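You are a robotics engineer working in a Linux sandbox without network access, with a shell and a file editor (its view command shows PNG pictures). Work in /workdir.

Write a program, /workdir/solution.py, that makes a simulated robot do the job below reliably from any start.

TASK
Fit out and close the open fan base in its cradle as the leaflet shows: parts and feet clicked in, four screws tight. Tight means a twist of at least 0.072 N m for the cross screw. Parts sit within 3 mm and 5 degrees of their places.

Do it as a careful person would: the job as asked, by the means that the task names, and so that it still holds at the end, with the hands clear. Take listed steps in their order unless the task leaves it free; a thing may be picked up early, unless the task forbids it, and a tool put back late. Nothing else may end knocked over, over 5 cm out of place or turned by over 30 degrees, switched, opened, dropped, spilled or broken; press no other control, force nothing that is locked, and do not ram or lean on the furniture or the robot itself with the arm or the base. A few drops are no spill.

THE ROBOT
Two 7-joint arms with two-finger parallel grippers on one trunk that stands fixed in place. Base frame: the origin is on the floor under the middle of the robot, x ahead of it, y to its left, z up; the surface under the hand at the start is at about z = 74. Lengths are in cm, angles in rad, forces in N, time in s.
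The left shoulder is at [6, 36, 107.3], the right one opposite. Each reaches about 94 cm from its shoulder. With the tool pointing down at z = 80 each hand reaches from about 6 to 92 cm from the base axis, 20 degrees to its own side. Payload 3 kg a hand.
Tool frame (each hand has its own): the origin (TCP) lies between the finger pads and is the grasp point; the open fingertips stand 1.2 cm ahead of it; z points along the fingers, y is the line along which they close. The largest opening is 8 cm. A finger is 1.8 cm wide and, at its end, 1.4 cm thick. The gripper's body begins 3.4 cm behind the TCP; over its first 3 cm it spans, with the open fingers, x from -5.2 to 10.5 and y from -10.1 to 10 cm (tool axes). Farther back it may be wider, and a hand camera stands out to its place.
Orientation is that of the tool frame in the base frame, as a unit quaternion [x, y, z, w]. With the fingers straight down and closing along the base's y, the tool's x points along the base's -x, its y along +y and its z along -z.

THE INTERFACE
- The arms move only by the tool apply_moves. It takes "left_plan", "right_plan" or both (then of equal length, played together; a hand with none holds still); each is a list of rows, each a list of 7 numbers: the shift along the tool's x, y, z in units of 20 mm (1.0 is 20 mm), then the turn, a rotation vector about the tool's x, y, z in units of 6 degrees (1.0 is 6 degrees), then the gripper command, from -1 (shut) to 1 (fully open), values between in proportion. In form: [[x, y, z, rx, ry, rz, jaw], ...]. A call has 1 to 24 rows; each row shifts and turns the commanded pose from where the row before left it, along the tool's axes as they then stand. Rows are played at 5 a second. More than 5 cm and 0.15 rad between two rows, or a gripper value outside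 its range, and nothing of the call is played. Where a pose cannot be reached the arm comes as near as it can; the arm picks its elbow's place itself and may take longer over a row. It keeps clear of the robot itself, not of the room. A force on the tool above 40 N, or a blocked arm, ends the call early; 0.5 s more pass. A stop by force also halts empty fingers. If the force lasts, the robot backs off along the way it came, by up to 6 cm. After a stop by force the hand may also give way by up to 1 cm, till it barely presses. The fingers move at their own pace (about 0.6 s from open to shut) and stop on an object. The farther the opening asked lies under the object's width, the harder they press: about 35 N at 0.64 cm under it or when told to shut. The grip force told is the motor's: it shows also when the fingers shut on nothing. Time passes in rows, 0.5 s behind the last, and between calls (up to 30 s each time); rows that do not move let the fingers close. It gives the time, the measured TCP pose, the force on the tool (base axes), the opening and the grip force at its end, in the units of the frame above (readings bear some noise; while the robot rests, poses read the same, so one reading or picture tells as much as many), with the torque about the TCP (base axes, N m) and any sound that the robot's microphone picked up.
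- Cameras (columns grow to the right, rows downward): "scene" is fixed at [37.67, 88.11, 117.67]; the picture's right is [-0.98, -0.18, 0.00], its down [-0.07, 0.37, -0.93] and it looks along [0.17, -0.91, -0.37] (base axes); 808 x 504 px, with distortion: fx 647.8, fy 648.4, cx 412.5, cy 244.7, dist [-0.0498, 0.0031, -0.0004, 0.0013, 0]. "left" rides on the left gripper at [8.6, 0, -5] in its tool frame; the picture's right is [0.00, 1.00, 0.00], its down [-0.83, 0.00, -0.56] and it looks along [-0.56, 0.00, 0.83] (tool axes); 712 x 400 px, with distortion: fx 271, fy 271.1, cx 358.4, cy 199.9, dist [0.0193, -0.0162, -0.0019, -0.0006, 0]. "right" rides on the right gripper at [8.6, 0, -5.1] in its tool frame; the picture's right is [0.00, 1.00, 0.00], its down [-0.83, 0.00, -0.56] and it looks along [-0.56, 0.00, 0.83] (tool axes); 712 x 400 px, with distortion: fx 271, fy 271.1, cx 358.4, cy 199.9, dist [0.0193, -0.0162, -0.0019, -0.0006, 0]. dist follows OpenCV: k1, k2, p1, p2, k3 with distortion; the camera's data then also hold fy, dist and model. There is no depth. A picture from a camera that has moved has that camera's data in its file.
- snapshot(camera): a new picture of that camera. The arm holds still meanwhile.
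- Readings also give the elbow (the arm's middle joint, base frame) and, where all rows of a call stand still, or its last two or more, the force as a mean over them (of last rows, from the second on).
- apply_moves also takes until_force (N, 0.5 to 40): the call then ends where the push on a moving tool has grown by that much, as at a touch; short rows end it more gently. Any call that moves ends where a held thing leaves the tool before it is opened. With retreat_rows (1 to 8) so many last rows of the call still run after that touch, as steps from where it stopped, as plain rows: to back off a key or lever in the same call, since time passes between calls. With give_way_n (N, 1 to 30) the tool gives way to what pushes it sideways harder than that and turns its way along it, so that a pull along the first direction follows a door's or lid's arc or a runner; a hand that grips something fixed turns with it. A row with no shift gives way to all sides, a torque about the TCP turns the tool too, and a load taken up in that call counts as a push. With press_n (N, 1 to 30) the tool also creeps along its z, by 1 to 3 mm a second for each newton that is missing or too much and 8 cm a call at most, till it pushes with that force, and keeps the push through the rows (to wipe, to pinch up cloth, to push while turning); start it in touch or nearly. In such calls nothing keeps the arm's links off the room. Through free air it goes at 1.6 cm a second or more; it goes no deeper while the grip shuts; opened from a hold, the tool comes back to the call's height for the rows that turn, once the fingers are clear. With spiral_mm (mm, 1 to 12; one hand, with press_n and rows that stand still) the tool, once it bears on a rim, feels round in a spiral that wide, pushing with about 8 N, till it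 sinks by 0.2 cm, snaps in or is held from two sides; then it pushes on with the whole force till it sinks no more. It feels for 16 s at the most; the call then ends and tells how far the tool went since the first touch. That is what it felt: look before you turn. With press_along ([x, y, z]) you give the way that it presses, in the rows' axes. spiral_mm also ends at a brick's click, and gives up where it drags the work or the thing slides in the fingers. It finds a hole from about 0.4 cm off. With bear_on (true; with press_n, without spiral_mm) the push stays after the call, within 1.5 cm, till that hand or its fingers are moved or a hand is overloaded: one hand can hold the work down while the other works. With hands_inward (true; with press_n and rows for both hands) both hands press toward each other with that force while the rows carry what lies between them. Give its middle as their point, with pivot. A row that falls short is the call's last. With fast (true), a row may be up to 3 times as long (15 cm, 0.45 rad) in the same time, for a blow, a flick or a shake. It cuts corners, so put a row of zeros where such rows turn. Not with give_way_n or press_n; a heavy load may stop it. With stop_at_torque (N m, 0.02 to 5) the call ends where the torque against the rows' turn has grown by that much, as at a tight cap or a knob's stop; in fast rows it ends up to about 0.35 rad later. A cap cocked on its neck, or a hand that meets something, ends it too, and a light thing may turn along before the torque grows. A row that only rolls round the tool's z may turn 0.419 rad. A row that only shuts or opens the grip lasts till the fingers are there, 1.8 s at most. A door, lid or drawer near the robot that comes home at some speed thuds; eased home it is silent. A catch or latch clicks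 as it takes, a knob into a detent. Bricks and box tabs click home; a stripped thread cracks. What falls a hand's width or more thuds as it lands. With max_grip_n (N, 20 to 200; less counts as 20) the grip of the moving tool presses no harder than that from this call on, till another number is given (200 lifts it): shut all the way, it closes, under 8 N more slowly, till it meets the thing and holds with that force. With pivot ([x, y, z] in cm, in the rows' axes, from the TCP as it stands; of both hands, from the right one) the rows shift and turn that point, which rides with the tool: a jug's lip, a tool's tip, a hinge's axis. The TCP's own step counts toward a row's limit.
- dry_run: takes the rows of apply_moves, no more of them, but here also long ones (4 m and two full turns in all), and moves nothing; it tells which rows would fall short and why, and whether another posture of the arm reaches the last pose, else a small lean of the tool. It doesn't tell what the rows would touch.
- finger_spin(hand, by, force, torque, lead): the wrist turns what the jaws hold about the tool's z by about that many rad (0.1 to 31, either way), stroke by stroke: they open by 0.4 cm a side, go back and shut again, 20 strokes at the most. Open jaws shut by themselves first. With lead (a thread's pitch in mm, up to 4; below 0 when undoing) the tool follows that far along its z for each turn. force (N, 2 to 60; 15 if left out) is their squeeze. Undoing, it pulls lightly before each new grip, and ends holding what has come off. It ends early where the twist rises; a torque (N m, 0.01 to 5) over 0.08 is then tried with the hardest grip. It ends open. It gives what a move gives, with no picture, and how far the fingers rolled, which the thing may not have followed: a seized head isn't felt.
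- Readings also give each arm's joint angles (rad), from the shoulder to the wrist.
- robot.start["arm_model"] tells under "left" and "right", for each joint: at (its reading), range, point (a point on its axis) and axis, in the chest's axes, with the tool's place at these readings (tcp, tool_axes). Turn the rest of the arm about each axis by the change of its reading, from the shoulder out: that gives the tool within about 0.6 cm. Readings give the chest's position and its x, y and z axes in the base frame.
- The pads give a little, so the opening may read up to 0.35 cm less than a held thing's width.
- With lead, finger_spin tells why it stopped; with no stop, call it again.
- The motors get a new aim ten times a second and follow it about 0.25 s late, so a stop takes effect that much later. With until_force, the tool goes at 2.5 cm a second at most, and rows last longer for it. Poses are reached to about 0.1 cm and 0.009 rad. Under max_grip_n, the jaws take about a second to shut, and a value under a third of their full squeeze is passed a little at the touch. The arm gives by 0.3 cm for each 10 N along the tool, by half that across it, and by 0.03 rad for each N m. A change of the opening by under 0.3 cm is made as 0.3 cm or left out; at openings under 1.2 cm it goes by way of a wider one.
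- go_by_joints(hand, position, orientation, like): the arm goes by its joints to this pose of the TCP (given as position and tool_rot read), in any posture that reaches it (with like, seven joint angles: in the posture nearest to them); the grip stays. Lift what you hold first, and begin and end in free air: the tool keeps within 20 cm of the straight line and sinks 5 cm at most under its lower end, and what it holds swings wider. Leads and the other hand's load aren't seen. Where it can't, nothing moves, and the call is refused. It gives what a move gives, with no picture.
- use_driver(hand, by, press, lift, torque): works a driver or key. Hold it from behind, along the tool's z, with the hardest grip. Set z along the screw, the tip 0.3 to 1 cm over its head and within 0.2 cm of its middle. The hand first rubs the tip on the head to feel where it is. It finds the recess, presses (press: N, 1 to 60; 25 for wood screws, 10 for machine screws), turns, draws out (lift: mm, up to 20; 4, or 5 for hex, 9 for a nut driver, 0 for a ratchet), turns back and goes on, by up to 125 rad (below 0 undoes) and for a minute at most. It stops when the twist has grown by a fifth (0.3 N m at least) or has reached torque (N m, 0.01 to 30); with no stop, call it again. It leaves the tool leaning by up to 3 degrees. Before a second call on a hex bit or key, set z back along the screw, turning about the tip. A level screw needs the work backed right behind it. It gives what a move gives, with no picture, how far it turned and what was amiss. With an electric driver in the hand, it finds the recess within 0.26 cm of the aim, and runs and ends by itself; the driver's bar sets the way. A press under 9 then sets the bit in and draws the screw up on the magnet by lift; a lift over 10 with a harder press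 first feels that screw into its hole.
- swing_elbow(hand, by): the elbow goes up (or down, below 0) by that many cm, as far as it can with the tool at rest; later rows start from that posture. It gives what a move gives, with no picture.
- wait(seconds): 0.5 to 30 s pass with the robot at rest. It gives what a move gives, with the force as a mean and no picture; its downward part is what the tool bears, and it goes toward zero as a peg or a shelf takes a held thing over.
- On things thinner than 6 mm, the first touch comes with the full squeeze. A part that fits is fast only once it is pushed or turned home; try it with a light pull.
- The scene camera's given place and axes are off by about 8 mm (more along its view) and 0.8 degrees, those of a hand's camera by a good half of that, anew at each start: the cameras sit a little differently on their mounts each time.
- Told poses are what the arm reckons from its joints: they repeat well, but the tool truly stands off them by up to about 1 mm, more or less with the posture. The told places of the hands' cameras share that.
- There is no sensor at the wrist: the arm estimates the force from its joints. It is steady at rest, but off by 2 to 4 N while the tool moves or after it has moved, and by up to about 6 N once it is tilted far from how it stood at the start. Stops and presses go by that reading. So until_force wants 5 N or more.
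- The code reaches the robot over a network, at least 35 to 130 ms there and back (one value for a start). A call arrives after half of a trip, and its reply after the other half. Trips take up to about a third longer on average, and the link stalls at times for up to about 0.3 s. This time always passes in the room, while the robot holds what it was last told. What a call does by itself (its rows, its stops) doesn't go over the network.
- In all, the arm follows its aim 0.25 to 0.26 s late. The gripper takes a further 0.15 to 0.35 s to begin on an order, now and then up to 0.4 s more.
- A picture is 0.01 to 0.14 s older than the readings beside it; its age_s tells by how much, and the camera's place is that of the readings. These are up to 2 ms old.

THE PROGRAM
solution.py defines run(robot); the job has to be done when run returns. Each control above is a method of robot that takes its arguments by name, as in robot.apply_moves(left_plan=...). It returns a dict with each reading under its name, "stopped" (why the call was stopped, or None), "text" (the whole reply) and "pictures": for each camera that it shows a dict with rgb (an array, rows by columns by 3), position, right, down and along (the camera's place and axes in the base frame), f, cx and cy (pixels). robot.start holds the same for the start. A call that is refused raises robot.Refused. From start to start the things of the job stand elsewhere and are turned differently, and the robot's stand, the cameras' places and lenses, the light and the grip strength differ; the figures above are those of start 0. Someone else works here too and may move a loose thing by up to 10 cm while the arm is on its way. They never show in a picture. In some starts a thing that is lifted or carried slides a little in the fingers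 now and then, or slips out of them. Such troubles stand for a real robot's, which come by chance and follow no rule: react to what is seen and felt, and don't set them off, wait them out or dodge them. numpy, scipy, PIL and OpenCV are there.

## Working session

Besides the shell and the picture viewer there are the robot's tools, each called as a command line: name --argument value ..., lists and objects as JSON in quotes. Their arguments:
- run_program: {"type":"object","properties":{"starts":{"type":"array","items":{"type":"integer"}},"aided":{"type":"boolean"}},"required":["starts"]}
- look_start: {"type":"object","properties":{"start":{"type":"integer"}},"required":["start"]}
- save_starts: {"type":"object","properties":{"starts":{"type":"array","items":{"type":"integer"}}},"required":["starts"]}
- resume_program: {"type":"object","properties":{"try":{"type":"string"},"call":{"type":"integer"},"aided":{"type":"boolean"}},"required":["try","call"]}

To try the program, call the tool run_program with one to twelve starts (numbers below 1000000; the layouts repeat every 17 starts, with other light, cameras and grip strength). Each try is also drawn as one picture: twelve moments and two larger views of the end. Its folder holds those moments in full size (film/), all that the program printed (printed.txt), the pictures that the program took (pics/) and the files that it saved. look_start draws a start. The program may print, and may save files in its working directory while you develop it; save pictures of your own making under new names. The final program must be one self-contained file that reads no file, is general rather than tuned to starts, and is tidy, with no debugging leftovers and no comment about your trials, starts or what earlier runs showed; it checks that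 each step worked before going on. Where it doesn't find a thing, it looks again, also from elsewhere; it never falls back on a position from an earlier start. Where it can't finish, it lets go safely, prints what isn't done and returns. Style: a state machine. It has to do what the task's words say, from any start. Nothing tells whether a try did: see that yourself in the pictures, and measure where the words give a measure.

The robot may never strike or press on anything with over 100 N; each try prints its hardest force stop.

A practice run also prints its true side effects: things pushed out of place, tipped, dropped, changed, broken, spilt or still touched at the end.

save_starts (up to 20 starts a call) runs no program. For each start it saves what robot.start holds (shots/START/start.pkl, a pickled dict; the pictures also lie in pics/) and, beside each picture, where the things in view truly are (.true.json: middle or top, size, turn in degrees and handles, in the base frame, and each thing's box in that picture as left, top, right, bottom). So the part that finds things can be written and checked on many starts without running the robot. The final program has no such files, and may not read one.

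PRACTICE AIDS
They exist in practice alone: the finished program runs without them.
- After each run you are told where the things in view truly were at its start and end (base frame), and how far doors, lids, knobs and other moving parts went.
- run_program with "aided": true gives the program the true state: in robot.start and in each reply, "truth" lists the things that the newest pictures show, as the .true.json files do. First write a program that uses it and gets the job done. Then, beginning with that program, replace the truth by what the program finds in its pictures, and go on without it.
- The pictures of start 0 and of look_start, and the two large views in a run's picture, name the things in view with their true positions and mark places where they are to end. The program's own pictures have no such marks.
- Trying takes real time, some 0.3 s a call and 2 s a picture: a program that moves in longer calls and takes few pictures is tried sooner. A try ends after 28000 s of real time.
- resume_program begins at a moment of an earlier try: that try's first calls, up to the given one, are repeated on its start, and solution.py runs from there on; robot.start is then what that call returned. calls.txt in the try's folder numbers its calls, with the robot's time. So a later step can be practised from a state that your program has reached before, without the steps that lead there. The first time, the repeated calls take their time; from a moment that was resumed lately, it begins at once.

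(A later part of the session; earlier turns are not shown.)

```bash
cd /workdir; cat dev/src/00_head.py dev/src/10_shapes.py; cat dev/rec.py; cat dev/t60.py; cat dev/t64.py; cat dev/l.sh; cat dev/t62.py
```

```text
"""Fits out and closes the fan base: three parts, the plate, four screws, three feet.

Lengths are in cm and angles in degrees. The file has five layers: the shapes of the things,
seeing, moving, planning, and the state machine that does the job.
"""
import collections
import contextlib
import copy

import cv2
import numpy as np
from scipy.optimize import least_squares
from scipy.spatial import ConvexHull
from scipy.spatial.transform import Rotation

# ---------------------------------------------------------------------------------- geometry

UP = np.array([0.0, 0.0, 1.0])


def unit(v):
    return v / np.maximum(np.linalg.norm(v, axis=-1, keepdims=True), 1e-9)


def dot(a, b):
    return np.sum(a * b, axis=-1)


def wrap(angle, period=360.0):
    return (angle + period / 2) % period - period / 2


def heading(v):
    return np.degrees(np.arctan2(v[..., 1], v[..., 0]))


def apart(a, b):
    """The level distance between two points."""
    return np.linalg.norm((np.asarray(a) - b)[..., :2], axis=-1)


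def at_height(point, z):
    return np.array([point[0], point[1], z])


def rot(axes, *angles):
    return Rotation.from_euler(axes, angles, degrees=True).as_matrix().reshape(3, 3)


def ring(radius, z, count=32):
    a = np.arange(count) * 2 * np.pi / count
    return np.c_[radius * np.cos(a), radius * np.sin(a), np.full(count, z)]


def lattice(*axes):
    """All combinations of the given values, one a row."""
    return np.stack(np.meshgrid(*axes, indexing='ij'), -1).reshape(-1, len(axes)).astype(float)


def span(low, high, step):
    return np.linspace(low, high, int(np.ceil(abs(high - low) / step - 1e-6)) + 1)


class Pose:
    """A rigid placement. Calling it carries points from its own frame to the outer one."""

    def __init__(self, p=(0, 0, 0), R=None):
        self.p = np.array(p, float)
        self.R = np.eye(3) if R is None else R

    @classmethod
    def level(cls, x, y, yaw, z=0.0):
        return cls((x, y, z), rot('Z', yaw))

    def __call__(self, points):
        return np.asarray(points, float) @ self.R.T + self.p

    def __matmul__(self, other):
        return Pose(self(other.p), self.R @ other.R)

    def inv(self):
        return Pose(-self.p @ self.R, self.R.T)

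    def moved(self, shift=(0, 0, 0), turn=(0, 0, 0)):
        """Shifted, and turned about its own origin by a rotation vector (outer axes, rad)."""
        return Pose(self.p + shift, cv2.Rodrigues(np.array(turn, float))[0] @ self.R)

    @property
    def yaw(self):
        return heading(self.R[:, 0])

    @property
    def tilt(self):
        return np.degrees(np.arccos(np.clip(self.R[2, 2], -1, 1)))


class Trouble(Exception):
    """A step did not work; it may be tried again."""


class Slip(Trouble):
    """A hand has lost its load."""


# ---------------------------------------------------------------------------------- shapes
# The cradle, the base and the plate share one kind of frame: x ahead, y along the base toward
# its flat end, z as in the room.

TABLE = 74.0
BOARD_TOP, HOLDER_TOP, PLATE_TOP, RIM_TOP = 75.2, 75.92, 79.75, 79.9


def slab(x0, x1, y0, y1, z):
    return np.array([[x0, y0, z], [x1, y0, z], [x1, y1, z], [x0, y1, z]], float)


def mirrored(half, z):
    half = np.c_[half, np.full(len(half), z)]
    return np.vstack([half, half[::-1] * [-1, 1, 1]])


def along_edge(polygon, step, outward=0.0):
    """Evenly spaced points along a level convex polygon, moved outward by some distance."""
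    closed = np.vstack([polygon, polygon[:1]])
    lengths = np.r_[0, np.cumsum(np.linalg.norm(np.diff(closed, axis=0), axis=1))]
    marks = np.arange(step / 2, lengths[-1], step)
    points = np.column_stack([np.interp(marks, lengths, c) for c in closed.T])
    normals = unit(np.cross(np.diff(closed, axis=0), UP))[np.searchsorted(lengths, marks) - 1]
    return points + outward * normals * np.sign(dot(normals, points - polygon.mean(0)))[:, None]


DOTS = lattice([-7, 7], [-12.5, 12.5], [75.24])
SCREW_RACK = lattice([-5.5, -1.5, 2.5, 6.5], [-19.31], [HOLDER_TOP])
FOOT_RACK = lattice([-4.5, 0.5, 5.5], [-22.92], [HOLDER_TOP])
BOSSES = np.array([(-2.5, 10.12, 79.57), (2.0, -9.4, 79.57), (2.5, 10.12, 79.57), (-2.0, -9.4, 79.57)])
SCREW_HOLES = BOSSES * [1, 1, 0]                                             # z = 0 is the plate's top
FOOT_HOLES = np.array([(0, 8.32, 0), (3.6, -5.5, 0), (-3.6, -5.5, 0)])
PLATE_HOLES = np.vstack([SCREW_HOLES, FOOT_HOLES])

RIM = mirrored([(3.1, 11.63), (3.7, 11.45), (4.15, 10.95), (5.95, 7.4), (6.35, 6.1), (6.45, 4.8), (6.4, 0.5),
                (6.05, -5.2), (5.7, -7), (5.15, -8.65), (4.3, -9.8), (3.2, -10.85), (1.6, -11.55), (0.5, -11.65)], RIM_TOP)
BOARD = slab(-8.7, 8.7, -14, 14, BOARD_TOP)
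HOLDER = slab(-7.5, 8.5, -24.7, -17.4, HOLDER_TOP)
# Spots beside the holder and the board: x, y and the heading toward the wall.
WALL_SPOTS = np.vstack([lattice([-4.5, 5.5], [-15.8], [-90]), lattice([-4.5, 0.5, 5.5], [-26.2], [90]),
                        lattice([10], [-21], [180]), lattice([-9], [-21], [0]),
                        lattice([-4.5, 5.5], [-15.6], [90]), lattice([-5, 5], [15.5], [-90]),
                        lattice([10.2], [-10, 10], [180]), lattice([-10.2], [-10, 10], [0])])
HOLLOW = [along_edge(RIM, 1.0, -0.5) - 2.3 * UP, along_edge(RIM, 1.0, -1.6) - 4.2 * UP,
          *(boss + ring(0.6, 0) for boss in BOSSES),
          slab(-1.6, 1.6, 3.1, 8.1, 77.6), slab(-2.1, 2.1, -2.7, 1.9, 77.6), slab(-2.4, 2.4, -7.5, -4.3, 77.6)]
PLATE_EDGE = along_edge(RIM, 1.0, -0.42) * [1, 1, 0]
FIXTURES = [BOARD, HOLDER, *(hole + ring(0.5, -0.7) for hole in SCREW_RACK),
            slab(-1.9, 1.9, -13.8, 13.8, 78.5), slab(-8.5, 8.5, 2.3, 5.6, 78.5), slab(-8.5, 8.5, -6.2, -2.9, 78.5), RIM,
            *(at + ring(1.5, 0) for at in lattice([-6.5, -0.5, 5.5, 11.5], [-42.5], [76.2])),
            slab(-12, 16, -75, -46, 83),                                     # the motor kit
            slab(-45, 50, 34.5, 60, 84), slab(-12, 16, 39, 60, 95)]          # the side table with its bottles
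LEAFLETS = [(26, -20, 20), (21, -75, -39)]                                   # lower edge, from y, to y



# ---- dev recorder
import pickle as _pk, sys as _sys, time as _time, traceback as _tb
np.set_printoptions(precision=2,suppress=True,linewidth=200)
_LOG=[]; _F=[None]; _J=[None]; _N=[0]; _T=[0.]
def log(*a):
    if _F[0] is None: _F[0]=open('log.txt','w')
    print('%d t%.0f'%(_N[0],_T[0]),*['%.2f'%x if isinstance(x,float) else x for x in a],file=_F[0],flush=True)
def ps(p): return '%s r%s'%(p.p,Rotation.from_matrix(p.R).as_euler('ZYX',degrees=True).round(1))
def hs(p): return '%s z%s'%(p.p,np.degrees([np.arctan2(p.R[0,2],-p.R[2,2]),p.R[1,2]]).round(1))
def wrapm(cls,name,after,before=None):
    f=cls[name] if isinstance(cls,dict) else getattr(cls,name)
    def g(*a,**k):
        if before: before(*a,**k)
        r=f(*a,**k)
        if after: after(r,*a,**k)
        return r
    g.__name__=name
    if isinstance(cls,dict): cls[name]=g
    else: setattr(cls,name,g)
def _shot(v,self):
    _N[0]+=1; v.n=_N[0]
    fr=_sys._getframe(2); names=[]
    while fr: names.append(fr.f_code.co_name); fr=fr.f_back
    J=_J[0]
    _LOG.append(dict(n=_N[0],side=self.side,tag=[n for n in names if n not in('g','<listcomp>','look')][:3],reply={k:x for k,x in self.reply.items() if k not in('pictures','text','arm_model','truth')},mount=np.r_[self.mount.p,Rotation.from_matrix(self.mount.R).as_rotvec()],skew=self.skew,told=v.told.p,jaw=self.jaw,
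        load=self.load and (self.load.shape.name,self.load.pose.p,self.load.pose.R),base=J and J.base and (J.base.p,J.base.R),cradle=J and J.cradle and (J.cradle.p,J.cradle.R)))
    _pk.dump(_LOG,open('views.pkl','wb'))
wrapm(Arm,'shoot',_shot)
class _Robot:
    def __init__(s,r): s.r=r; s.start=dict(r.start); s.Refused=r.Refused; s.snapshot=r.snapshot
    def swing_elbow(s,**o):
        try: r=s.r.swing_elbow(**o)
        except Exception as e: log('  elbow refused',e); raise
        _N[0]+=1; log('  elbow',r[o['hand']+'_elbow']); return r
    def apply_moves(s,**o):
        r=s.r.apply_moves(**o); _N[0]+=1; _T[0]=r['t']
        h=[l for l in r['text'].splitlines() if 'heard' in l or 'since the first' in l or 'out of reach' in l]
        if h or (r['stopped'] and ('until_force' not in o or 'left the' in r['stopped'])): log('  !',h,r['stopped'])
        return r
st=lambda a:'%s tcp %s tip %s F%s M%s w%.2f'%(a.side[0],a.tool.p,a.load and a.tip,a.read('force').round(1),a.read('moment'),a.width)
wrapm(Arm,'touch',lambda r,a,*x,**k:log('  touch',r,st(a)))
wrapm(Arm,'press',lambda r,a,*x,**k:log('  press',r,st(a)))
wrapm(Arm,'settle',lambda r,a,p,an:log('  settle',a.tool.p,'err',a.tool.p-p,np.round(an,1)))
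wrapm(Arm,'roll',lambda r,a,t:t>0 and log('  roll',st(a)))
wrapm(Bench,'inspect',lambda r,b,t:log(' inspect',t.shape.name,r,ps(t.pose),'tilt %.0f'%t.pose.tilt))
wrapm(Bench,'track_base',lambda r,b,v:log(' base',[x.n for x in v],r,b.base.p[:2],'%.1f'%b.base.yaw))
wrapm(globals(),'plan_move',lambda m,*a,**k:log(' plan',_who(),m and '%s cost %.1f lean %s spin %d pick %s %s open %.1f hold %s -> %s %s tilt %.0f'%(m.pick.arm.side[0],m.cost,m.pick.lean,m.pick.spin,m.pick.pos,m.pick.angles.round(),m.pick.opening,m.pick.hold.p,m.spot.round(1),m.angles.round(),Pose(R=m.turn).tilt)))
wrapm(Bench,'take',lambda r,b,t,p:log(' took',t.shape.name,p.arm.width,hs(p.arm.load.pose)))
wrapm(Bench,'offer',lambda r,b,a,m,*x,**k:log(' offer',m.p,'sunk',float(r)))
G_=globals()
wrapm(G_,'plan_swivel',lambda r,*a:log(' swivel',r,'to',a[-1]))
def _who(): return _sys._getframe(3).f_code.co_name
wrapm(G_,'identify',lambda r,s,v,*a,**k:log('  locate',[x.n for x in v],float(r.score)))
wrapm(G_,'follow_driver',lambda r,l,v:log('  driver',v.n,float(r.score),'lean %.1f -> %.1f'%(lean_of(l.pose),lean_of(r.pose)),'pads',r.pose.inv()(PADS),'roll %.1f'%np.degrees(r.pose.R[1,2])))
wrapm(G_,'recheck',lambda r,s,v,p,*a,**k:log('  recheck',_who(),[x.n for x in v],s.name,float(r.score),'d',r.pose.p-p.p,ps(r.pose)))
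wrapm(G_,'follow_load',lambda r,l,v,*a,**k:log('  load',float(r.score),hs(l.pose),'->',hs(r.pose),'SLID' if np.linalg.norm(r.pose.p-l.pose.p)>.2 else ''))
wrapm(G_,'find_spot',lambda r,v,k,f,p,rad:_who() in('stick_in',) and log('  spot',v.n,k,None if r is None else r-f(p)))
wrapm(Survey,'find',lambda r,s,sh,n,*k:n and log(' found',sh.name,n,[(round(float(t.score),2),t.pose.p.round(1).tolist()) for t in r[:n+3]]))
_SH={s.name:s for s in STOCK}
class _P(_pk.Pickler):
    def persistent_id(s,o):
        if isinstance(o,Shape): return ('s',o.name)
        if isinstance(o,Arm): return ('a',o.side)
        if isinstance(o,Pose): return ('p',o.p.tolist(),o.R.tolist())
        if isinstance(o,Thing): return ('t',id(o),dict(o.__dict__))
        if isinstance(o,Pick): return ('k',tuple(o))
        if isinstance(o,Move): return ('m',tuple(o))
def _state(J,state,*a):
    if a: return
    _J[0]=J; log('STATE',state.__name__,'cpu %.0f'%_time.process_time())
    d={k:v for k,v in J.__dict__.items() if k not in('arms','maps','failures','robot')}
    _P(open('state%d.pkl'%_N[0],'wb')).dump((d,[{k:v for k,v in a.__dict__.items() if k not in('robot','reply')} for a in J.arms]))
wrapm(Job,'attempt',None,_state)
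wrapm(Job,'recover',None,lambda J,t:log('TROUBLE',t,[st(a) for a in J.arms if not a.parked]))
RESUME=MODE=LATE=None; SEED=0; CHANCE={'capacitor':.7,'switch':.7,'terminal block':.7,'plate':.7,'screw':.6,'screwdriver':1}
def run(robot):
    robot=_Robot(robot)
    try:
        if RESUME:
            s0=_pk.loads(__import__('base64').b64decode(RESUME[2])); robot.start={**s0,**{k:v for k,v in robot.start.items() if k!='pictures'}}
            import base64,io
            J=Job.__new__(Job); Bench.__init__(J,robot); J.failures=collections.Counter(); memo={}
            class U(_pk.Unpickler):
                def persistent_load(s,i):
                    if i[0]=='t':
                        t=memo.setdefault(i[1],Thing.__new__(Thing)); t.__dict__.update(i[2]); return t
                    return _SH[i[1]] if i[0]=='s' else J.arms[i[1]=='right'] if i[0]=='a' else Pose(i[1],np.array(i[2])) if i[0]=='p' else (Pick if i[0]=='k' else Move)(*i[1])
            d,A=U(io.BytesIO(base64.b64decode(RESUME[1]))).load(); J.__dict__.update(d); _N[0]=RESUME[0]
            for a,x in zip(J.arms,A): a.__dict__.update(x)
        else: J=Job(robot)
        if MODE=='drop':
            rng=np.random.default_rng(int(1e4*robot.start['left_position'][0])+SEED); done=set()
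            def doom(r,b,t,p):
                if t.shape is not FOOT and rng.random()<CHANCE[t.shape.name] and not(b.dropped and b.dropped[-1]==t.shape): p.arm.doomed=True; b.dropped.append(t.shape)
            wrapm(Bench,'take',doom); J.dropped=[]; play=Arm.play
            def dplay(a,rows,**o):
                if getattr(a,'doomed',0) and a.load and len(rows)>6:
                    a.doomed=False; k=int(rng.integers(max(1,len(rows)-8) if LATE else 1,len(rows)-3)); log(' DROP at row',k,'of',len(rows)); L=a.load; a.load=None
                    play(a,rows[:k]+[r[:6]+[min(a.width+2,8)] for r in rows[k:k+3]]+[[0]*6+[min(a.width+2,8)]]); a.sync(); a.rise(2); a.grip(0.0); a.load=L
                    raise Slip('dropped '+L.shape.name)
                return play(a,rows,**o)
            Arm.play=dplay
            def run_down(s):
                s.screws[s.screws.index('loose')]='down'; s.dropped.append(None)
            def tighten(s):
                if abs(s.carrier.lean)>8: return s.swivel(s.carrier,0)
                s.screws=['tight']*4
            def fit_foot(s): s.fitted.append(Thing(FOOT,Pose()))
            Job.tighten=tighten; Job.run_down=run_down; Job.fit_foot=fit_foot; Job.lacking=lambda s,sh:max(0,STOCK[sh]-s.count(sh)-len(s.loose(sh)))
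            if LATE: J.screws=['tight']*4
        if MODE in('feet','onlyfeet'):
            for sh in list(POCKETS): del POCKETS[sh]
            J.screws=['down' if MODE=='feet' else 'tight']+['tight']*3
            def tighten(s):
                if abs(s.carrier.lean)>8: return s.swivel(s.carrier,0)
                s.screws=['tight']*4
            Job.tighten=tighten
        J.run(); log('END',[t.shape.name for t in J.fitted],J.screws); print('END',len(J.fitted),J.screws,'t %.0f'%_T[0])
    except Exception: log(_tb.format_exc()); print(_tb.format_exc()[-600:])
import glob,re,os,numpy as np
for f in sorted(glob.glob('/workdir/runs/03[1-9]_start*/log.txt')+glob.glob('/workdir/runs/04*_start*/log.txt')):
    L=open(f).read().split('STATE ')
    for b in L:
        if b.startswith('fit_plate') and 'offer' in b:
            z=re.findall(r'inspect plate True \[(.*?)\]',b)[0].split()[2]
            side=re.findall(r'plan fit_plate (\w)',b)[0]
            s=re.findall(r'sunk (\S+)',b); r=re.findall(r'recheck fit_plate.*?plate (\S+) d \[(.*?)\] \[(.*?)\] r\[(.*?)\]',b)
            h=re.findall(r'load \S+ \[(.*?)\] z.*?-> \[(.*?)\]',b)[0]
            print(f.split('/')[-2],side,z,'hold %s>%s'%(h[0].split()[2],h[1].split()[2]),'sunk',' '.join(s),'|',r and (r[0][0],r[0][2].split()[2],r[0][3]))
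from off import *
run='036_start5'
V=some_views(run,lambda l:l['n'] in (404,412,420,428,436)); hold=load_of(V[404]).pose
hs=lambda p:'%s z%s'%(p.p,np.degrees([np.arctan2(p.R[0,2],-p.R[2,2]),p.R[1,2]]).round(1))
for n,view in V.items():
    frame = Pose(view.tool.p, rot('Z', heading(view.tool.R[:, 1]) - 90)); views=[view.in_frame(frame)]; hand=views[0].tool
    R=[]
    for s in lattice([-.6,0,.6],[0],[-.6,0,.6]):
        p=refine(PLATE,views,(hand@hold).moved(s),(.3,.05,.3,.2,4,.3),reaches=np.geomspace(12,1.5,10)); R.append((rate(PLATE,views,p)[0],hs(hand.inv()@p)))
    print(n,np.array([r[0] for r in R]),max(R)[1])
#!/bin/bash
# l.sh RUN from to [extra grep -v pattern]
awk -v a=$2 -v b=$3 '$1+0>=a && $1+0<=b' /workdir/runs/$1/log.txt | grep -v -E "locate|recheck follow| roll |recheck take|settle|touch False . tcp.*tip None${4:+|$4}" | sed -E "$([ -z "$M" ] && echo 's/ M\[[^]]*\]//;') s/  */ /g; s/\[ /[/g; s/ \]/]/g; s/^([0-9]+) t[0-9]+/\1/" | cut -c1-170
from off import *
for run in ['036_start2','028_start2','034_start65']:
    L=pickle.load(open(f'/workdir/runs/{run}/views.pkl','rb')); print(run); last=None
    for l in L:
        if l['side']=='right' and l['n']<420:
            q=np.array(l['reply']['right_joint angles'])
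            if last is None or abs(q-last)[:3].max()>.5: print(' ',l['n'],l['tag'][:2],q,np.array(l['reply']['right_elbow'])); last=q
print('flips')
for d in sorted(glob.glob('/workdir/runs/03[1-6]_start*')):
    L=pickle.load(open(d+'/views.pkl','rb')); out=[]
    for side in('left','right'):
        Q=np.array([l['reply'][side+'_joint angles'] for l in L if l['side']==side])
        out.append('%s q1 %.1f..%.1f q3 %.1f..%.1f q5 %.1f..%.1f'%(side[0],Q[:,0].min(),Q[:,0].max(),Q[:,2].min(),Q[:,2].max(),Q[:,4].min(),Q[:,4].max()))
    print(d[14:],*out)
```

```bash
cd /workdir; tail -40 solution.py; ls runs | tail -12; cat runs/037*/printed.txt | head -70; python dev/t60.py
```

```text
            def dplay(a,rows,**o):
                if getattr(a,'doomed',0) and a.load and len(rows)>6:
                    a.doomed=False; k=int(rng.integers(max(1,len(rows)-8) if LATE else 1,len(rows)-3)); log(' DROP at row',k,'of',len(rows)); L=a.load; a.load=None
                    play(a,rows[:k]+[r[:6]+[min(a.width+2,8)] for r in rows[k:k+3]]+[[0]*6+[min(a.width+2,8)]]); a.sync(); a.rise(2); a.grip(0.0); a.load=L
                    raise Slip('dropped '+L.shape.name)
                return play(a,rows,**o)
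            Arm.play=dplay
            def run_down(s):
                s.screws[s.screws.index('loose')]='down'; s.dropped.append(None)
            def tighten(s):
                if abs(s.carrier.lean)>8: return s.swivel(s.carrier,0)
                s.screws=['tight']*4
            def fit_foot(s): s.fitted.append(Thing(FOOT,Pose()))
            Job.tighten=tighten; Job.run_down=run_down; Job.fit_foot=fit_foot; Job.lacking=lambda s,sh:max(0,STOCK[sh]-s.count(sh)-len(s.loose(sh)))
            if LATE: J.screws=['tight']*4
        if MODE in('feet','onlyfeet'):
            for sh in list(POCKETS): del POCKETS[sh]
            J.screws=['down' if MODE=='feet' else 'tight']+['tight']*3
            def tighten(s):
                if abs(s.carrier.lean)>8: return s.swivel(s.carrier,0)
                s.screws=['tight']*4
            Job.tighten=tighten
        J.run(); log('END',[t.shape.name for t in J.fitted],J.screws); print('END',len(J.fitted),J.screws,'t %.0f'%_T[0])
    except Exception: log(_tb.format_exc()); print(_tb.format_exc()[-600:])
RESUME=(70,'gASV/RQAAAAAAAB9lCiMBmNyYWRsZZSMAXCUXZQoR0BP/5AOjPe4R8AiKuKGwj8ORwAAAAAAAAAAZV2UKF2UKEc/7///1MhcNUc/OkvD+B5oMUcAAAAAAAAAAGVdlChHvzpLw/geaAlHP+///9TIXDVHAAAAAAAAAABlXZQoRwAAAAAAAAAARwAAAAAAAAAARz/v////////ZWWHlFGMBGJhc2WUaAJdlChHQFABfoazwYNHwCH28YQKjDpHAAAAAAAAAABlXZQoXZQoRz/v//zYlffpR79caj8ARhK6RwAAAAAAAAAAZV2UKEc/XGo/AEYSxEc/7//82JX36kcAAAAAAAAAAGVdlChHAAAAAAAAAABHAAAAAAAAAABHP+////////9lZYeUUYwGdGhpbmdzlF2UKIwBdJSKBhBYXoKhf32UKIwFc2hhcGWUjAFzlIwFcGxhdGWUhpRRjARwb3NllGgCXZQoR0BUVidRLTsKR8Ao/uhPrgMSR0BShEIEPVvJZV2UKF2UKEc/7/tbqPtIs0c/oTf2B/9wiUe/VxdH5Gek/GVdlChHv6E31GxeBDdHP+/7XUILgaxHP0fes3R05tFlXZQoRz9Xeq/5f37oR79GTagYGt0FRz/v//1cXVxwZWWHlFGMBXNjb3JllIwWbnVtcHkuX2NvcmUubXVsdGlhcnJheZSMBnNjYWxhcpSTlIwFbnVtcHmUjAVkdHlwZZSTlIwCZjiUiYiHlFKUKEsDjAE8lE5OTkr/////Sv////9LAHSUYkMIZp0bhwxg7D+UhpRSlHWHlFFoEooGoMiGcaF/fZQoaBRoFYwLc2NyZXdkcml2ZXKUhpRRaBhoAl2UKEdAUh7yzhAH10fARNNQs/8xREdAUs+PjaydzmVdlChdlChHP7mL/cfHSLxHP6sqZPI+wthHv+/LgtBy439lXZQoR7/v1tK9I3b6R79oxrwJlVrwR7+5n6o7mrixZV2UKEe/gQfbDgzEMEc/7/RsbzpWyEc/qt/g5ztfcGVlh5RRaB9oImgoQwhkCnpkKr7lP5SGlFKUdYeUUWgSigbwI51xoX99lChoFGgVjA50ZXJtaW5hbCBibG9ja5SGlFFoGGgCXZQoR0BOTYUDTm3gR0Ak5CAT69noR0BSuX/12qeVZV2UKF2UKEc/wcs/B8jHAUe/77BTZ45KKEe/dySWePQrsWVdlChHP++wa6Tjhc1HP8HLt+3MJq5Hv2Jc9IPh+fhlXZQoRz9onp6FI2joR791pEhiR0liRz/v/9lBk7hzZWWHlFFoH2giaChDCAsb8oD/Tec/lIaUUpR1h5RRaB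KKBjDymXGhf32UKGgUaBWMBnN3aXRjaJSGlFFoGGgCXZQoR0BSdHR5/K6PR0Ap3MnpK4s7R0BSvldo+N5zZV2UKF2UKEe/6Gygri7Sfke/5Ky2jjP5DEe/anHpAEFfd2VdlChHP+Ssv7FlkFVHv+hspwNQDolHvzvoecH2mgFlXZQoR79h7jucCfBjR79jv5dQ4R3ARz/v//Th+DaSZWWHlFFoH2giaChDCAWoQ1rD6eY/lIaUUpR1h5RRaBKKBhAKoHGhf32UKGgUaBWMBGZvb3SUhpRRaBhoAl2UKEdASZX8zXWGykfAPOAOinGKVUdAUslOaGlbnGVdlChdlChHP+/+m4g1lqVHv5K/RddIEc1HP2HbDlU78PNlXZQoRz+Svt9YjkqdRz/v/qAIGPE7Rz9HjCEVqY/XZV2UKEe/YfXhFO9q7ke/Rjxjm/NCp0c/7//6ehN5E2Vlh5RRaB9oImgoQwhIqpHFKh/oP5SGlFKUdYeUUWgSigbQCqBxoX99lChoFGgVaFeGlFFoGGgCXZQoR0BJzyRsQ413R8AR8So6y3AjR0BSyS6ZcKVBZV2UKF2UKEc/7/+bdrJrs0e/bJJmJCuJjUe/grzveJv0KmVdlChHP2zyu9n1TwRHP+//2JgRUcFHP3SEn0Fn0tRlXZQoRz+Cs69whVIfR790pkWzpSBARz/v/43oE8mMZWWHlFFoH2giaChDCNkdsOyp+Oc/lIaUUpR1h5RRaBKKBpAOoHGhf32UKGgUaBVoV4aUUWgYaAJdlChHQFTuzT6hGddHwDw6cWV/tOdHQFLJDmmABqFlXZQoXZQoRz/v9kDqDFL4R7+ozbbaMafWR7924pNmwUz4ZV2UKEc/qMwxw3cthkc/7/Zd0aGoWEe/YfXr/BMAFWVdlChHP3dLDumI1hlHP19x6X8z6jZHP+//2jn1fJRlZYeUUWgfaCJoKEMIQUZLAJ+55T+UhpRSlHWHlFFoEooGcKiacaF/fZQoaBRoFYwFc2NyZXeUhpRRaBhoAl2UKEdAUx94sbDTIkfAQG1uX9+taUdAUrORLd1xvWVdlChdlChHP+/8R/Y0XYRHv5rH/hXgnEBHv46h7zkw8DtlXZQoRz+ayx6/R+frRz/v/TGbpwMZRz9DvgZJ5iDmZV2UKEc/jpb8o++mPke/UEdePA2Jo0c/7/8VBJCzNmVlh5RRaB9oImgoQwjv2G+SmtPiP5SGlFKUdYeUUWgSigawoZpxoX99lChoFGgVaHyGlFFoGGgCXZQoR0BSFxe+NaSPR0ADL7XPNCljR0BS/nhY6gGxZV2UKF2UKEc/7/6YZnMw00c/kU05RJ6tF0e/fwqCyNio92VdlChHv5FR8ttwZdxHP+/+zlg0zwVHv2MCs4EGdvdlXZQoRz9+4D0KXfNgRz9kDq8aIa6QRz/v/74hX9EKZWWHlFFoH2giaChDCOIm5uRpXOI/lIaUUpR1h5RRaBKKBlCnmnGhf32UKGgUaBVofIaUUWgYaAJdlChHQEk8DFKPvdlHwEDSOxpWX6RHQFK2EjnXK89lXZQoXZQoRz/v/JYKVPeKRz+dj0paJNF1RwAAAAAAAAAAZV2UKEe/nY9KWiTRdUc/7/yWClT3ikeAAAAAAAAAAGVdlChHgAAAAAAAAABHAAAAAAAAAABHP/AAAAAAAABlZYeUUWgfaCJoKEMIJi19aCYg4T+UhpRSlHWHlFFoEooG8KaacaF/fZQoaBRoFWh8hpRRaBhoAl2UKEdAVLvQY8WxzkfAMY8S4oscOkdAUq6nDYTxqmVdlChdlChHP+///6yde1hHP0JDV9QtOr9HAAAAAAAAAABlXZQoR79CQ1fULTq/Rz/v//+snXtYR4AAAAAAAAAAZV2UKEeAAAAAAAAAAEcAAAAAAAAAAEc/8AAAAAAAAGVlh5RRaB9oImgoQwig5aN2yNLbP5SGlFKUdYeUUWWMBmZpdHRlZJRdlIwEbG9zdJRoIIwMX3JlY29uc3RydWN0lJOUaCOMB25kYXJyYXmUk5RLAIWUQwFilIeUUpQoSwFLA4WUaCiJQxiWuDs6obZIQEfwYyRucyZAKDv/oEGcU0CUdJRijAdibG9ja2VylE6MB2RvdWJ0ZWSUXZSMBm1pc3Nlc5RdlIwFdG91cnOUSwGMCXJ1bGVkX291dJRdlIwGc2NyZXdzlF2UKIwFdGlnaHSUaMRoxGjEZYwKcGxhdGVfaG9tZZROjAtkcml2ZXJfaG9tZZROjAliYWRfc3BvdHOUXZSMB2Ryb3BwZWSUXZRoFYwJY2FwYWNpdG9ylIaUUWF1XZQofZQojARzaWRllIwEbGVmdJSMBHNpZ26USwGMCHNob3VsZGVylGiwaLJLAIWUaLSHlFKUKEsBSwOFlGgoiU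MY9ihcj8L1F0AAAAAAAABCQDMzMzMz01pAlHSUYowLdHdpc3RfcmFuZ2WUaLBosksAhZRotIeUUpQoSwFLAoWUaCiJQxAc5+TfACBqwKYDD03+v11AlHSUYowEcmVzdJRosGiySwCFlGi0h5RSlChLAUsDhZRoKIlDGAAAAAAAAENAAAAAAAAASUAAAAAAAABbQJR0lGKMCm90aGVyX3Jlc3SUaLBosksAhZRotIeUUpQoSwFLA4WUaCiJQxgAAAAAAABDQAAAAAAAAEnAAAAAAAAAW0CUdJRijAZhbmdsZXOUaLBosksAhZRotIeUUpQoSwFLA4WUaCiJQxgA3KIgEWHNP8gxMxYgBNa/YI7ArbYovb+UdJRijANqYXeUR0AgAAAAAAAAjAZwYXJrZWSUiIwFaGVhcmSUjACUjAtpZGxlX3R3aXN0c5RdlChHAAAAAAAAAABoImgoQwiamZmZmZmpv5SGlFKUaCJoKEMIexSuR+F6tL+UhpRSlGgiaChDCJqZmZmZmbm/lIaUUpRoImgoQwi4HoXrUbiuv5SGlFKUaCJoKEMIexSuR+F6lD+UhpRSlGgiaChDCHsUrkfhepS/lIaUUpRoImgoQwhSuB6F61HIv5SGlFKUaCJoKEMImpmZmZmZqb+UhpRSlGgiaChDCLgehetRuK4/lIaUUpRoImgoQwjhehSuR+HKv5SGlFKUZWgBaAJdlChHQFAB7eOs2tlHwCH6M2YHNJ5HAAAAAAAAAABlXZQoXZQoRz/v//zGMI8DR79cvKXGrVKNRwAAAAAAAAAAZV2UKEc/XLylxq1SlUc/7//8xjCPAkcAAAAAAAAAAGVdlChHAAAAAAAAAABHAAAAAAAAAABHP+////////9lZYeUUYwEcGlja5ROjARsb2FklE6MBW1vdW50lGgCXZQoRz9mTxRHsYavR7+KsfKAlGL0R7/KvpnCP9LDZV2UKF2UKEc/7/+rncBOmke/ReoaUiKXqke/glIhKysq32VdlChHP0kydxNqZmZHP+//e9jctd5HP4bv694WggxlXZQoRz+CTegx9PaqR7+G80qleXbFRz/v/yiMEL9FZWWHlFGMBGdhaW6UaLBosksAhZRotIeUUpQoSwFLA4WUaCWMAmY0lImIh5RSlChLA2gpTk5OSv////9K/////0sAdJRiiUMMgFwlP5tyJj/0PiA/lHSUYowEc2tld5RosGiySwCFlGi0h5RSlChLAUsDhZRoKIlDGABQuB6F67E/ABSuR+F6lL8AGK5H4Xqkv5R0lGKMA3Bvc5RosGiySwCFlGi0h5RSlChLAUsDhZRoKIlDGB+F61G4/kJAXI/C9Sj8SEAUrkfhegRbQJR0lGJ1fZQoaM+MBXJpZ2h0lGjRSv////9o0miwaLJLAIWUaLSHlFKUKEsBSwOFlGgoiUMY9ihcj8L1F0AAAAAAAABCwDMzMzMz01pAlHSUYmjZaLBosksAhZRotIeUUpQoSwFLAoWUaCiJQxCmAw9N/r9dwBzn5N8AIGpAlHSUYmjgaLBosksAhZRotIeUUpQoSwFLA4WUaCiJQxgAAAAAAABDQAAAAAAAAEnAAAAAAAAAW0CUdJRiaOdosGiySwCFlGi0h5RSlChLAUsDhZRoKIlDGAAAAAAAAENAAAAAAAAASUAAAAAAAABbQJR0lGJo7miwaLJLAIWUaLSHlFKUKEsBSwOFlGgoiUMYpD1lgvQwXkA8//A8VG0HQLW23h9wLKm/lHSUYmj1Rz/zMzMzMzMzaPaJaPdo+Gj5XZQoRwAAAAAAAAAAaCJoKEMIexSuR+F6pD+UhpRSlGgiaChDCJqZmZmZmbk/lIaUUpRoImgoQwh7FK5H4XqkP5SGlFKUaCJoKEMIuB6F61G4rr+UhpRSlGgiaChDCLgehetRuJ6/lIaUUpRoImgoQwjsUbgeheuxv5SGlFKUaCJoKEMIexSuR+F6lD+UhpRSlGgiaChDCArXo3A9Cre/lIaUUpRoImgoQwgK16NwPQq3P5SGlFKUaCJoKEMI7FG4HoXrsb+UhpRSlGgiaChDCHsUrkfherQ/lIaUUpRoImgoQwi4HoXrUbiev5SGlFKUaCJoKEMIexSuR+F6hL+UhpRSlGgiaChDCLgehetRuJ4/lIaUUpRoImgoQwh7FK5H4XqEv5SGlFKUaCJoKEMIuB6F61G4rj+UhpRSlGgiaChDCLgehetRuL6/lIaUUpRoImgoQwgK16NwPQq3v5SGlFKUaCJoKEMI7FG4HoXrsb+UhpRSlGgiaChDCOxRuB6F67G/lIaUUpRoImgoQwgK16NwPQq3v5SGlFKUZWgBaAJdlChHQE//kA6M97hHwCIq4obCPw5HAAAAAAAAAABlXZQoXZQoRz/v//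/UyFw1Rz86S8P4HmgxRwAAAAAAAAAAZV2UKEe/OkvD+B5oCUc/7///1MhcNUcAAAAAAAAAAGVdlChHAAAAAAAAAABHAAAAAAAAAABHP+////////9lZYeUUWofAQAAjAFrlChoImgoQwgKj4A8iLEaQJSGlFKUjAFhlGpCAQAAhpRRaLBosksAhZRotIeUUpQoSwFLA4WUaCiJQxjQwpZ26RhQQGZCiNhBJTFAk8KZ+/cOU0CUdJRiaLBosksAhZRotIeUUpQoSwFLA4WUaCiJQxhkwMUztnJeQAoAAAAAAAhAAAAAAAAAAACUdJRiR0AN1wo9cKPXaCJoKEMIKFyPwvUoGECUhpRSlGgCXZQoRz/aRRgun5iARz0AAAAAAAAARz/1mHoxTrDAZV2UKF2UKEc/7/TF7RLmG0e8pyH6CmLXNEe/qsvHSO/JDGVdlChHvJwQVuM+bshHv+////////1HOP////////5lXZQoR7+qy8dI78kMRzxhc9ev6HarR7/v9MXtEuYbZWWHlFFoImgljAJpOJSJiIeUUpQoSwNoKU5OTkr/////Sv////9LAHSUYkMItAAAAAAAAACUhpRSlEsDdJSGlFFqIAEAAE5qIQEAAGgCXZQoR7/OsExHDBroRz+DGiteIGKwR7/kV/U410EMZV2UKF2UKEc/7//uDMdcZ0c/TJ1cvFBUiUe/cJCx593NuWVdlChHv0tjEr/RDJFHP+//pWuWiGtHP4L1FRgmQghlXZQoRz9wmPzaAAgNR7+C80TJ7ZA1Rz/v/5UAZpG+ZWWHlFFqKAEAAGiwaLJLAIWUaLSHlFKUKEsBSwOFlGovAQAAiUMMXc5XP+TUUD+WsD8/lHSUYmozAQAAaLBosksAhZRotIeUUpQoSwFLA4WUaCiJQxgAGCl6Nt6evwD06PSXXK0/ALiwM9XKoD+UdJRiajoBAABosGiySwCFlGi0h5RSlChLAUsDhZRoKIlDGKRwPQrXo0hAcT0K16PwJkAK16NwPWpUQJR0lGKMBmRvb21lZJSJdWWGlC4=','gASVMgcAAAAAAAB9lCiMCWFybV9tb2RlbJR9lCiMBGxlZnSUfZQojAJhdJRdlChHP863qiXY151Hv8PWtlqagElHP7Wrn1WbPQhHQAI6D5CWu5lHP491EE1VHWlHP/BOO801qFhHP9Qjt5UtI09ljAVyYW5nZZRdlChdlChHwAbmEoOQQtlHQAbmEoOQQtllXZQoR7/7pWV/tpmFRz/7pWV/tpmFZV2UKEfABuYSg5BC2UdABuYSg5BC2WVdlChHP7rO7g88s+VHQAhLgn+hoM9lXZQoR8AG5hKDkELZR0AG5hKDkELZZV2UKEe/4m5Dqnm7rkdACP49HMEA52VdlChHwA0ukk8ifQNHQACdkrf+CK9lZYwFcG9pbnSUXZQoXZQoR0AYAAAAAAAAR0BCAAAAAAAARwAAAAAAAAAAZV2UKEdAGAAAAAAAAEdAQgAAAAAAAEcAAAAAAAAAAGVdlChHP/Qo9cKPXClHQEKUeuFHrhRHQD84UeuFHrhlXZQoR0Ah+uFHrhR7R0BBRmZmZmZmR0BAPrhR64UfZV2UKEdARhCj1wo9cUdANvCj1wo9cUdAM1R64UeuFGVdlChHQEYQo9cKPXFHQDbwo9cKPXFHQDNUeuFHrhRlXZQoR0BKPXCj1wo9R0A0OFHrhR64R0AhPXCj1wo9ZWWMBGF4aXOUXZQoXZQoRwAAAAAAAAAARwAAAAAAAAAAR7/wAAAAAAAAZV2UKEc/zmz0HyEtd0c/7xTjvNNahkcAAAAAAAAAAGVdlChHP8Mv7FbVz6tHv6LKV6eGwidHv++dsi0OVgRlXZQoRz/UWhysCDEnRz/uVgQYk3S8Rz+Kn752yLQ5ZV2UKEe/6eGwiaAnUkc/0OcDr7fpEEc/4NATqSowVWVdlChHP9Pdl/YrauhHP+5rULDye7NHAAAAAAAAAABlXZQoRz9VTJhfBvaUR79AYk3S8an8Rz/wAAAAAAAAZWWMBnNsaWRlc5RdlCiJiYmJiYmJZYwDdGNwlF2UKEdASjrhR64Ue0dANDhR64UeuEe/9hR64UeuFGWMCXRvb2xfYXhlc5RdlChdlChHv/AAAAAAAABHP1BiTdLxqfxHP1bwBo24usdlXZQoRz9QYk3S8an8Rz/wAAAAAAAARz9AYk3S8an8ZV2UKEe/VUyYXwb2lEc/QGJN0vGp/Ee/8AAAAAAAAGVldYwFcmlnaHSUfZQoaAVdlChHP79SVGCqZMNHv6BwuM+/xlRHP7tX5nDiwStHQAE/I8yN4qxHP2syi22G7BhHP/BRzBAOav1HP8ziwSrYGt9laAddlChdlChHwAbmEoOQQtlHQAbmEoOQQtllXZQ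oR7/7pWV/tpmFRz/7pWV/tpmFZV2UKEfABuYSg5BC2UdABuYSg5BC2WVdlChHP7rO7g88s+VHQAhLgn+hoM9lXZQoR8AG5hKDkELZR0AG5hKDkELZZV2UKEe/4m5Dqnm7rkdACP49HMEA52VdlChHwA0ukk8ifQNHQACdkrf+CK9lZWgQXZQoXZQoR0AYAAAAAAAAR8BCAAAAAAAARwAAAAAAAAAAZV2UKEdAGAAAAAAAAEfAQgAAAAAAAEcAAAAAAAAAAGVdlChHQBP1wo9cKPZHwEIPXCj1wo9HQD+UeuFHrhRlXZQoR0AqCj1wo9cKR8BBIAAAAAAAR0A/2ZmZmZmaZV2UKEdASIj1wo9cKUfAOePXCj1wpEdAMrCj1wo9cWVdlChHQEiI9cKPXClHwDnj1wo9cKRHQDKwo9cKPXFlXZQoR0BM0KPXCj1xR8A36PXCj1wpR0Af4UeuFHrhZWVoGV2UKF2UKEcAAAAAAAAAAEcAAAAAAAAAAEc/8AAAAAAAAGVdlChHv79B8hLXcxlHP+/Cj1wo9cNHAAAAAAAAAABlXZQoR7+gSBbwBo25R79v8uSOinHeRz/v++dsi0OWZV2UKEe/zRTjvNNahkc/7yowVTJhfEe/a9pRGc4HX2VdlChHP+qHKwIMSbpHP8iDEm6XjVBHv+DQE6kqMFVlXZQoR7/M3S8an753Rz/vLXcxj8UFR79DqSowVTJhZV2UKEe/YTQE6kqMFUe/UgW8AaNuL0e/8AAAAAAAAGVlaCJdlCiJiYmJiYmJZWgkXZQoR0BMzhR64UeuR8A37hR64UeuR8AAPXCj1wo9ZWgmXZQoXZQoR7/wAAAAAAAAR79dfb9If8uSRz9hNATqSowVZV2UKEe/XX2/SH/Lkkc/8AAAAAAAAEe/UgW8AaNuL2VdlChHv2E0BOpKjBVHv1IFvAGjbi9Hv/AAAAAAAABlZXV1jA5jaGVzdCBwb3NpdGlvbpRdlChHv4R64UeuFHtHP4R64UeuFHtHQFrSj1wo9cNljAhwaWN0dXJlc5R9lCiMBGxlZnSUfZSMCHBvc2l0aW9ulF2UKEsASwBLAGVzjAVyaWdodJR9lGhSXZQoSwBLAEsAZXN1dS4=')
def _run(J):
    a=J.arms[1]; a.reply=J.robot.start; a.angles=np.array([180.,0,0]); a.sync(); r=J.robot.r
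    def q(t): print(t,a.read('joint angles'),a.read('elbow'),a.tool.p,a.angles,'t',a.reply['t'])
    q('start'); p0,a0=a.pos.copy(),a.angles.copy(); g=J.ground()
    a.follow(a.route(g,a.rest,np.zeros(3),8)); q('parked plain')
    try:
        a.reply=r.go_by_joints(hand='right',position=a.rest.tolist(),orientation=[0,1,0,0],like=[-.4,-.5,0,2.7,0,.9,-.4]); print(a.reply['text'][:300]); a.sync()
    except r.Refused as e: print('refused',e)
    q('by joints')
    for p,an in ((p0,a0),([40.3,-2,82],[110,0,0]),([42,25,84],[150,0,0]),([78,10,84],[170,-25,0])):
        a.follow(a.route(g,np.array(p,float),np.array(an,float),8)); q('there')
        a.follow(a.route(g,np.array(p,float)+[0,4,0],np.array(an,float),8)); q('there')
        a.raise_elbow(); q(' elbow')
        a.follow(a.route(g,a.rest,np.zeros(3),8)); q(' parked'); a.raise_elbow(); q(' elbow')
Job.run=_run
035_start13
035_start14
035_start5
035_start6
035_start8
036_start13
036_start16
036_start2
036_start5
036_start7
036_start9
037_start2
start [-0.06  1.04  0.98  1.55 -0.95  1.08 -3.01] [ 36.01 -30.9  119.2 ] [59.63  7.8  84.65] [239.9    0.06   0.1 ] t 154.8
parked plain [-2.52  1.    2.29  2.59 -0.7   1.4   0.22] [ -9.7  -54.91 128.81] [ 38.04 -50.   107.93] [0. 0. 0.] t 163.7
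t: 169.2
left_position: [38.0, 49.97, 108.03]
left_tool_rot: [-0.002, 1.0, -0.001, -0.004]
left_force: [0.6, 1.2, 0.4]
left_moment: [-0.16, 0.0, -0.15]
left_width: 8.0
left_gripper_force: 0.0
left_joint angles: [-0.024, -0.672, -0.349, 2.635, -0.234, 1.166, -0.202]
left_elbow: [-7.62, 38.51, 136.9]

by joints [-0.42 -0.63  0.01  2.65  0.01  1.13 -0.41] [ -4.99 -31.   137.69] [ 37.99 -50.   107.96] [-0.23 -0.23  0.11] t 169.2
there [ 0.37  0.75  0.37  1.61 -0.35  0.85 -3.3 ] [ 30.29 -23.2  125.09] [59.43  7.87 84.6 ] [239.9    0.06   0.1 ] t 177.7
there [ 0.44  0.83  0.37  1.47 -0.36  0.91 -3.27] [ 30.5  -21.1  122.91] [59.38 11.87 84.6 ] [239.9    0.06   0.1 ] t 179.2
 elbow [ 0.56  0.8   0.22  1.48 -0.21  0.89 -3.35] [ 29.09 -19.38 123.41] [59.38 11.91 84.61] [240.26   0.17   0.3 ] t 180.3
 parked [-0.2  -0.65 -0.2   2.65 -0.13  1.13 -0.31] [ -6.7 -35.1 137.4] [ 38.   -50.11 107.93] [0. 0. 0.] t 188.6
 elbow [-0.2  -0.65 -0.2   2.65 -0.13  1.13 -0.31] [ -6.6  -35.1  137.41] [ 38.01 -50.09 107.9 ] [0.23 0.23 0.23] t 189.6
there [ 0.59  0.31  0.17  2.45 -0.14  0.39 -1.04] [ 19.69 -25.2  134.89] [40.38 -2.12 81.85] [110.   0.   0.] t 193.6
there [ 0.64  0.37  0.18  2.35 -0.15  0.44 -0.97] [ 20.4  -23.52 133.93] [40.4   1.94 81.8 ] [110.   0.   0.] t 195.0
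 elbow [ 0.64  0.37  0.18  2.35 -0.15  0.44 -0.97] [ 20.39 -23.59 133.9 ] [40.4   1.94 81.8 ] [109.7   -0.16   0.03] t 195.9
 parked [-0.16 -0.65 -0.23  2.64 -0.15  1.14 -0.29] [ -6.72 -35.82 137.4 ] [ 38.16 -50.06 108.07] [0. 0. 0.] t 200.0
 elbow [-0.16 -0.65 -0.23  2.64 -0.15  1.14 -0.29] [ -6.72 -35.82 137.4 ] [ 38.18 -50.06 108.07] [0.34 0.   0.11] t 200.9
there [ 0.8   0.79  0.3   1.51 -0.27  0.88 -1.43] [ 23.9  -14.3  123.87] [42.13 25.07 84.65] [150.   0.   0.] t 205.9
there [ 0.85  0.91  0.29  1.3  -0.28  0.97 -1.41] [ 23.81 -12.01 120.4 ] [42.31 29.07 84.64] [150.   0.   0.] t 207.3
 elbow [ 0.85  0.91  0.29  1.3  -0.28  0.98 -1.41] [ 23.81 -12.01 120.4 ] [42.31 29.07 84.64] [149.73  -0.03   0.11] t 208.3
 parked [-0.14 -0.65 -0.25  2.66 -0.16  1.12 -0.28] [ -6.8  -36.18 137.3 ] [ 37.99 -50.1  107.13] [0. 0. 0.] t 213.5
 elbow [-0.14 -0.65 -0.25  2.66 -0.17  1.12 -0.28] [ -6.8 -36.2 137.4] [ 38.03 -50.11 107.15] [0.23 0.   0.11] t 214.4
there [ 0.59  1.27  0.05  0.72 -0.46  0.88 -2.12] [ 32.91 -17.51 108.82] [78.19  9.87 83.83] [170. -25.   0.] t 221.8
Traceback (most recent call last):
  File "solution.py", line 2175, in run
    J.run(); log('END',[t.shape.name for t in J.fitted],J.screws); print('END',len(J.fitted),J.screws,'t %.0f'%_T[0])
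    ~~~~~^^
  File "solution.py", line 2189, in _run
    a.follow(a.route(g,np.array(p,float)+[0,4,0],np.array(an,float),8)); q('there')
    ~~~~~~~~^^^^^^^^^^^^^^^^^^^^^^^^^^^^^^^^^^^^^^^^^^^^^^^^^^^^^^^^^^^
  File "solution.py", line 1019, in follow
    raise Trouble(f'the {self.side} arm stopped: {why}')
<run_path>.Trouble: the right arm stopped: out of reach

031_start34 l 74.08 hold 1.42>1.4 sunk 0.24 | ('0.81', '79.72', ' 0.3  0.1 -0.2')
031_start38 l 74.07 hold 1.43>1.43 sunk 0.24 | ('0.87', '79.75', '-0.4 -0.1 -0. ')
031_start39 r 74.01 hold 1.56>1.56 sunk 0.16 0.26 | ('0.90', '79.74', ' 0.4 -0.  -0.4')
031_start43 r 74.12 hold 1.52>1.57 sunk 0.20 | ('0.88', '79.79', '-0.1  0.1 -0.1')
031_start45 l 74.08 hold 1.44>1.43 sunk 0.29 | ('0.86', '79.67', '-0.1 -0.2 -0.2')
031_start50 l 74.05 hold 1.5>1.49 sunk 0.24 | ('0.85', '79.75', '-0.6 -0.3 -0.1')
032_start52 r 74.07 hold 1.46>1.45 sunk 0.24 | ('0.89', '79.74', '-0.6 -0.2 -0.1')
032_start54 l 74.04 hold 1.4>1.36 sunk 0.23 | ('0.90', '79.76', '-0.5  0.1 -0.2')
032_start60 r 74.07 hold 1.57>1.57 sunk 0.23 | ('0.86', '79.75', ' 0.2 -0.1 -0.2')
032_start62 l 74.09 hold 1.41>1.41 sunk 0.20 | ('0.89', '79.76', '-0.1  0.1 -0.1')
032_start66 l 74.06 hold 1.47>1.45 sunk 0.06 0.22 | ('0.88', '79.73', ' 0.4 -0.3 -0.3')
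032_start67 l 74.01 hold 1.44>1.41 sunk 0.25 | ('0.91', '79.75', ' 0.1 -0.3 -0.2')
033_start51 l 74.08 hold 1.42>1.45 sunk 0.23 | ('0.85', '79.74', '-0.2  0.3 -0.2')
033_start53 r 74.1 hold 1.41>1.39 sunk 0.20 | ('0.87', '79.76', '-0.  -0.  -0.2')
033_start55 l 74.06 hold 1.38>1.36 sunk 0.27 | ('0.88', '79.74', ' 0.5 -0.1 -0.2')
033_start56 r 74.08 hold 1.47>1.5 sunk 0.23 | ('0.86', '79.79', ' 0.6  0.  -0.1')
033_start58 r 74.05 hold 1.44>1.45 sunk 0.25 | ('0.88', '79.73', ' 0. -0. -0.')
033_start71 l 74.06 hold 1.41>1.4 sunk 0.27 | ('0.89', '79.74', '-0.  -0.1 -0.1')
034_start57 r 74.09 hold 1.43>1.45 sunk 0.22 | ('0.84', '79.76', '-0.4 -0.  -0.2')
034_start59 r 74.1 hold 1.49>1.52 sunk 0.20 | ('0.88', '79.8', '-0.2 -0.8 -0. ')
034_start61 r 74.07 hold 1.44>1.43 sunk 0.20 | ('0.88', '79.73', ' 0.2 -0.4 -0.1')
034_start63 r 74.07 hold 1.33>1.35 sunk 0.25 | ('0.81', '79.71', ' 0.4 -0.  -0.2')
034_start65 r 73.83 hold 1.66>1.62 sunk 0.40 | ('0.89', '79.52', ' 0.2 -0.  -0. ')
034_start69 r 74.06 hold 1.35>1.36 sunk 0.25 | ('0.82', '79.76', ' 0.4 -0.1  0.3')
035_start14 r 74.08 hold 1.51>1.51 sunk 0.24 | ('0.89', '79.72', '-0.2  0.2 -0.2')
035_start6 r 74.07 hold 1.42>1.45 sunk 0.24 | ('0.90', '79.76', ' 0.7 -0.1 -0.2')
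035_start8 r 74.1 hold 1.54>1.59 sunk 0.25 | ('0.90', '79.75', ' 0.6 -0.1 -0.4')
036_start13 l 74.09 hold 1.4>1.43 sunk 0.21 | ('0.85', '79.78', '-0.  -0.2  0. ')
036_start16 l 74.06 hold 1.36>1.4 sunk 0.24 | ('0.85', '79.73', ' 0.4  0.1 -0. ')
036_start2 r 74.22 hold 1.44>1.43 sunk 0.09 0.08 0.08 0.06 -0.12 0.10 0.08 -0.01 -0.09 -0.05 | ('0.51', '80.82', '-0.3 -0.1  0.4')
036_start2 r 74.21 hold 1.28>1.52 sunk 0.10 0.09 -0.01 0.00 -0.11 0.12 0.07 0.11 -0.13 -0.08 | ('0.54', '80.78', ' 0.2 -0.9 -0. ')
036_start2 r 74.23 hold 1.41>1.41 sunk 0.12 0.12 0.03 -0.06 -0.08 0.09 0.11 -0.06 -0.09 -0.06 | ('0.54', '80.84', '-1.1 -2.1  0.8')
036_start2 r 74.2 hold 1.45>1.45 sunk 0.10 0.11 -0.07 0.10 0.02 0.08 0.12 -0.00 -0.05 -0.01 | ('0.53', '80.95', '-0.8 -0.1 -0.4')
036_start5 r 74.07 hold 1.51>1.53 sunk -0.05 -0.16 -0.29 -0.25 -0.39 -0.36 -0.38 -0.35 -0.34 -0.32 | ('0.38', '81.18', '-0.8 -1.7  1. ')
036_start5 r 74.07 hold 1.35>1.39 sunk 0.16 0.27 | ('0.86', '79.74', '-0.4 -0.  -0.1')
036_start9 r 74.07 hold 1.56>1.57 sunk 0.22 | ('0.89', '79.76', ' 0.1  0.1 -0.2')
```

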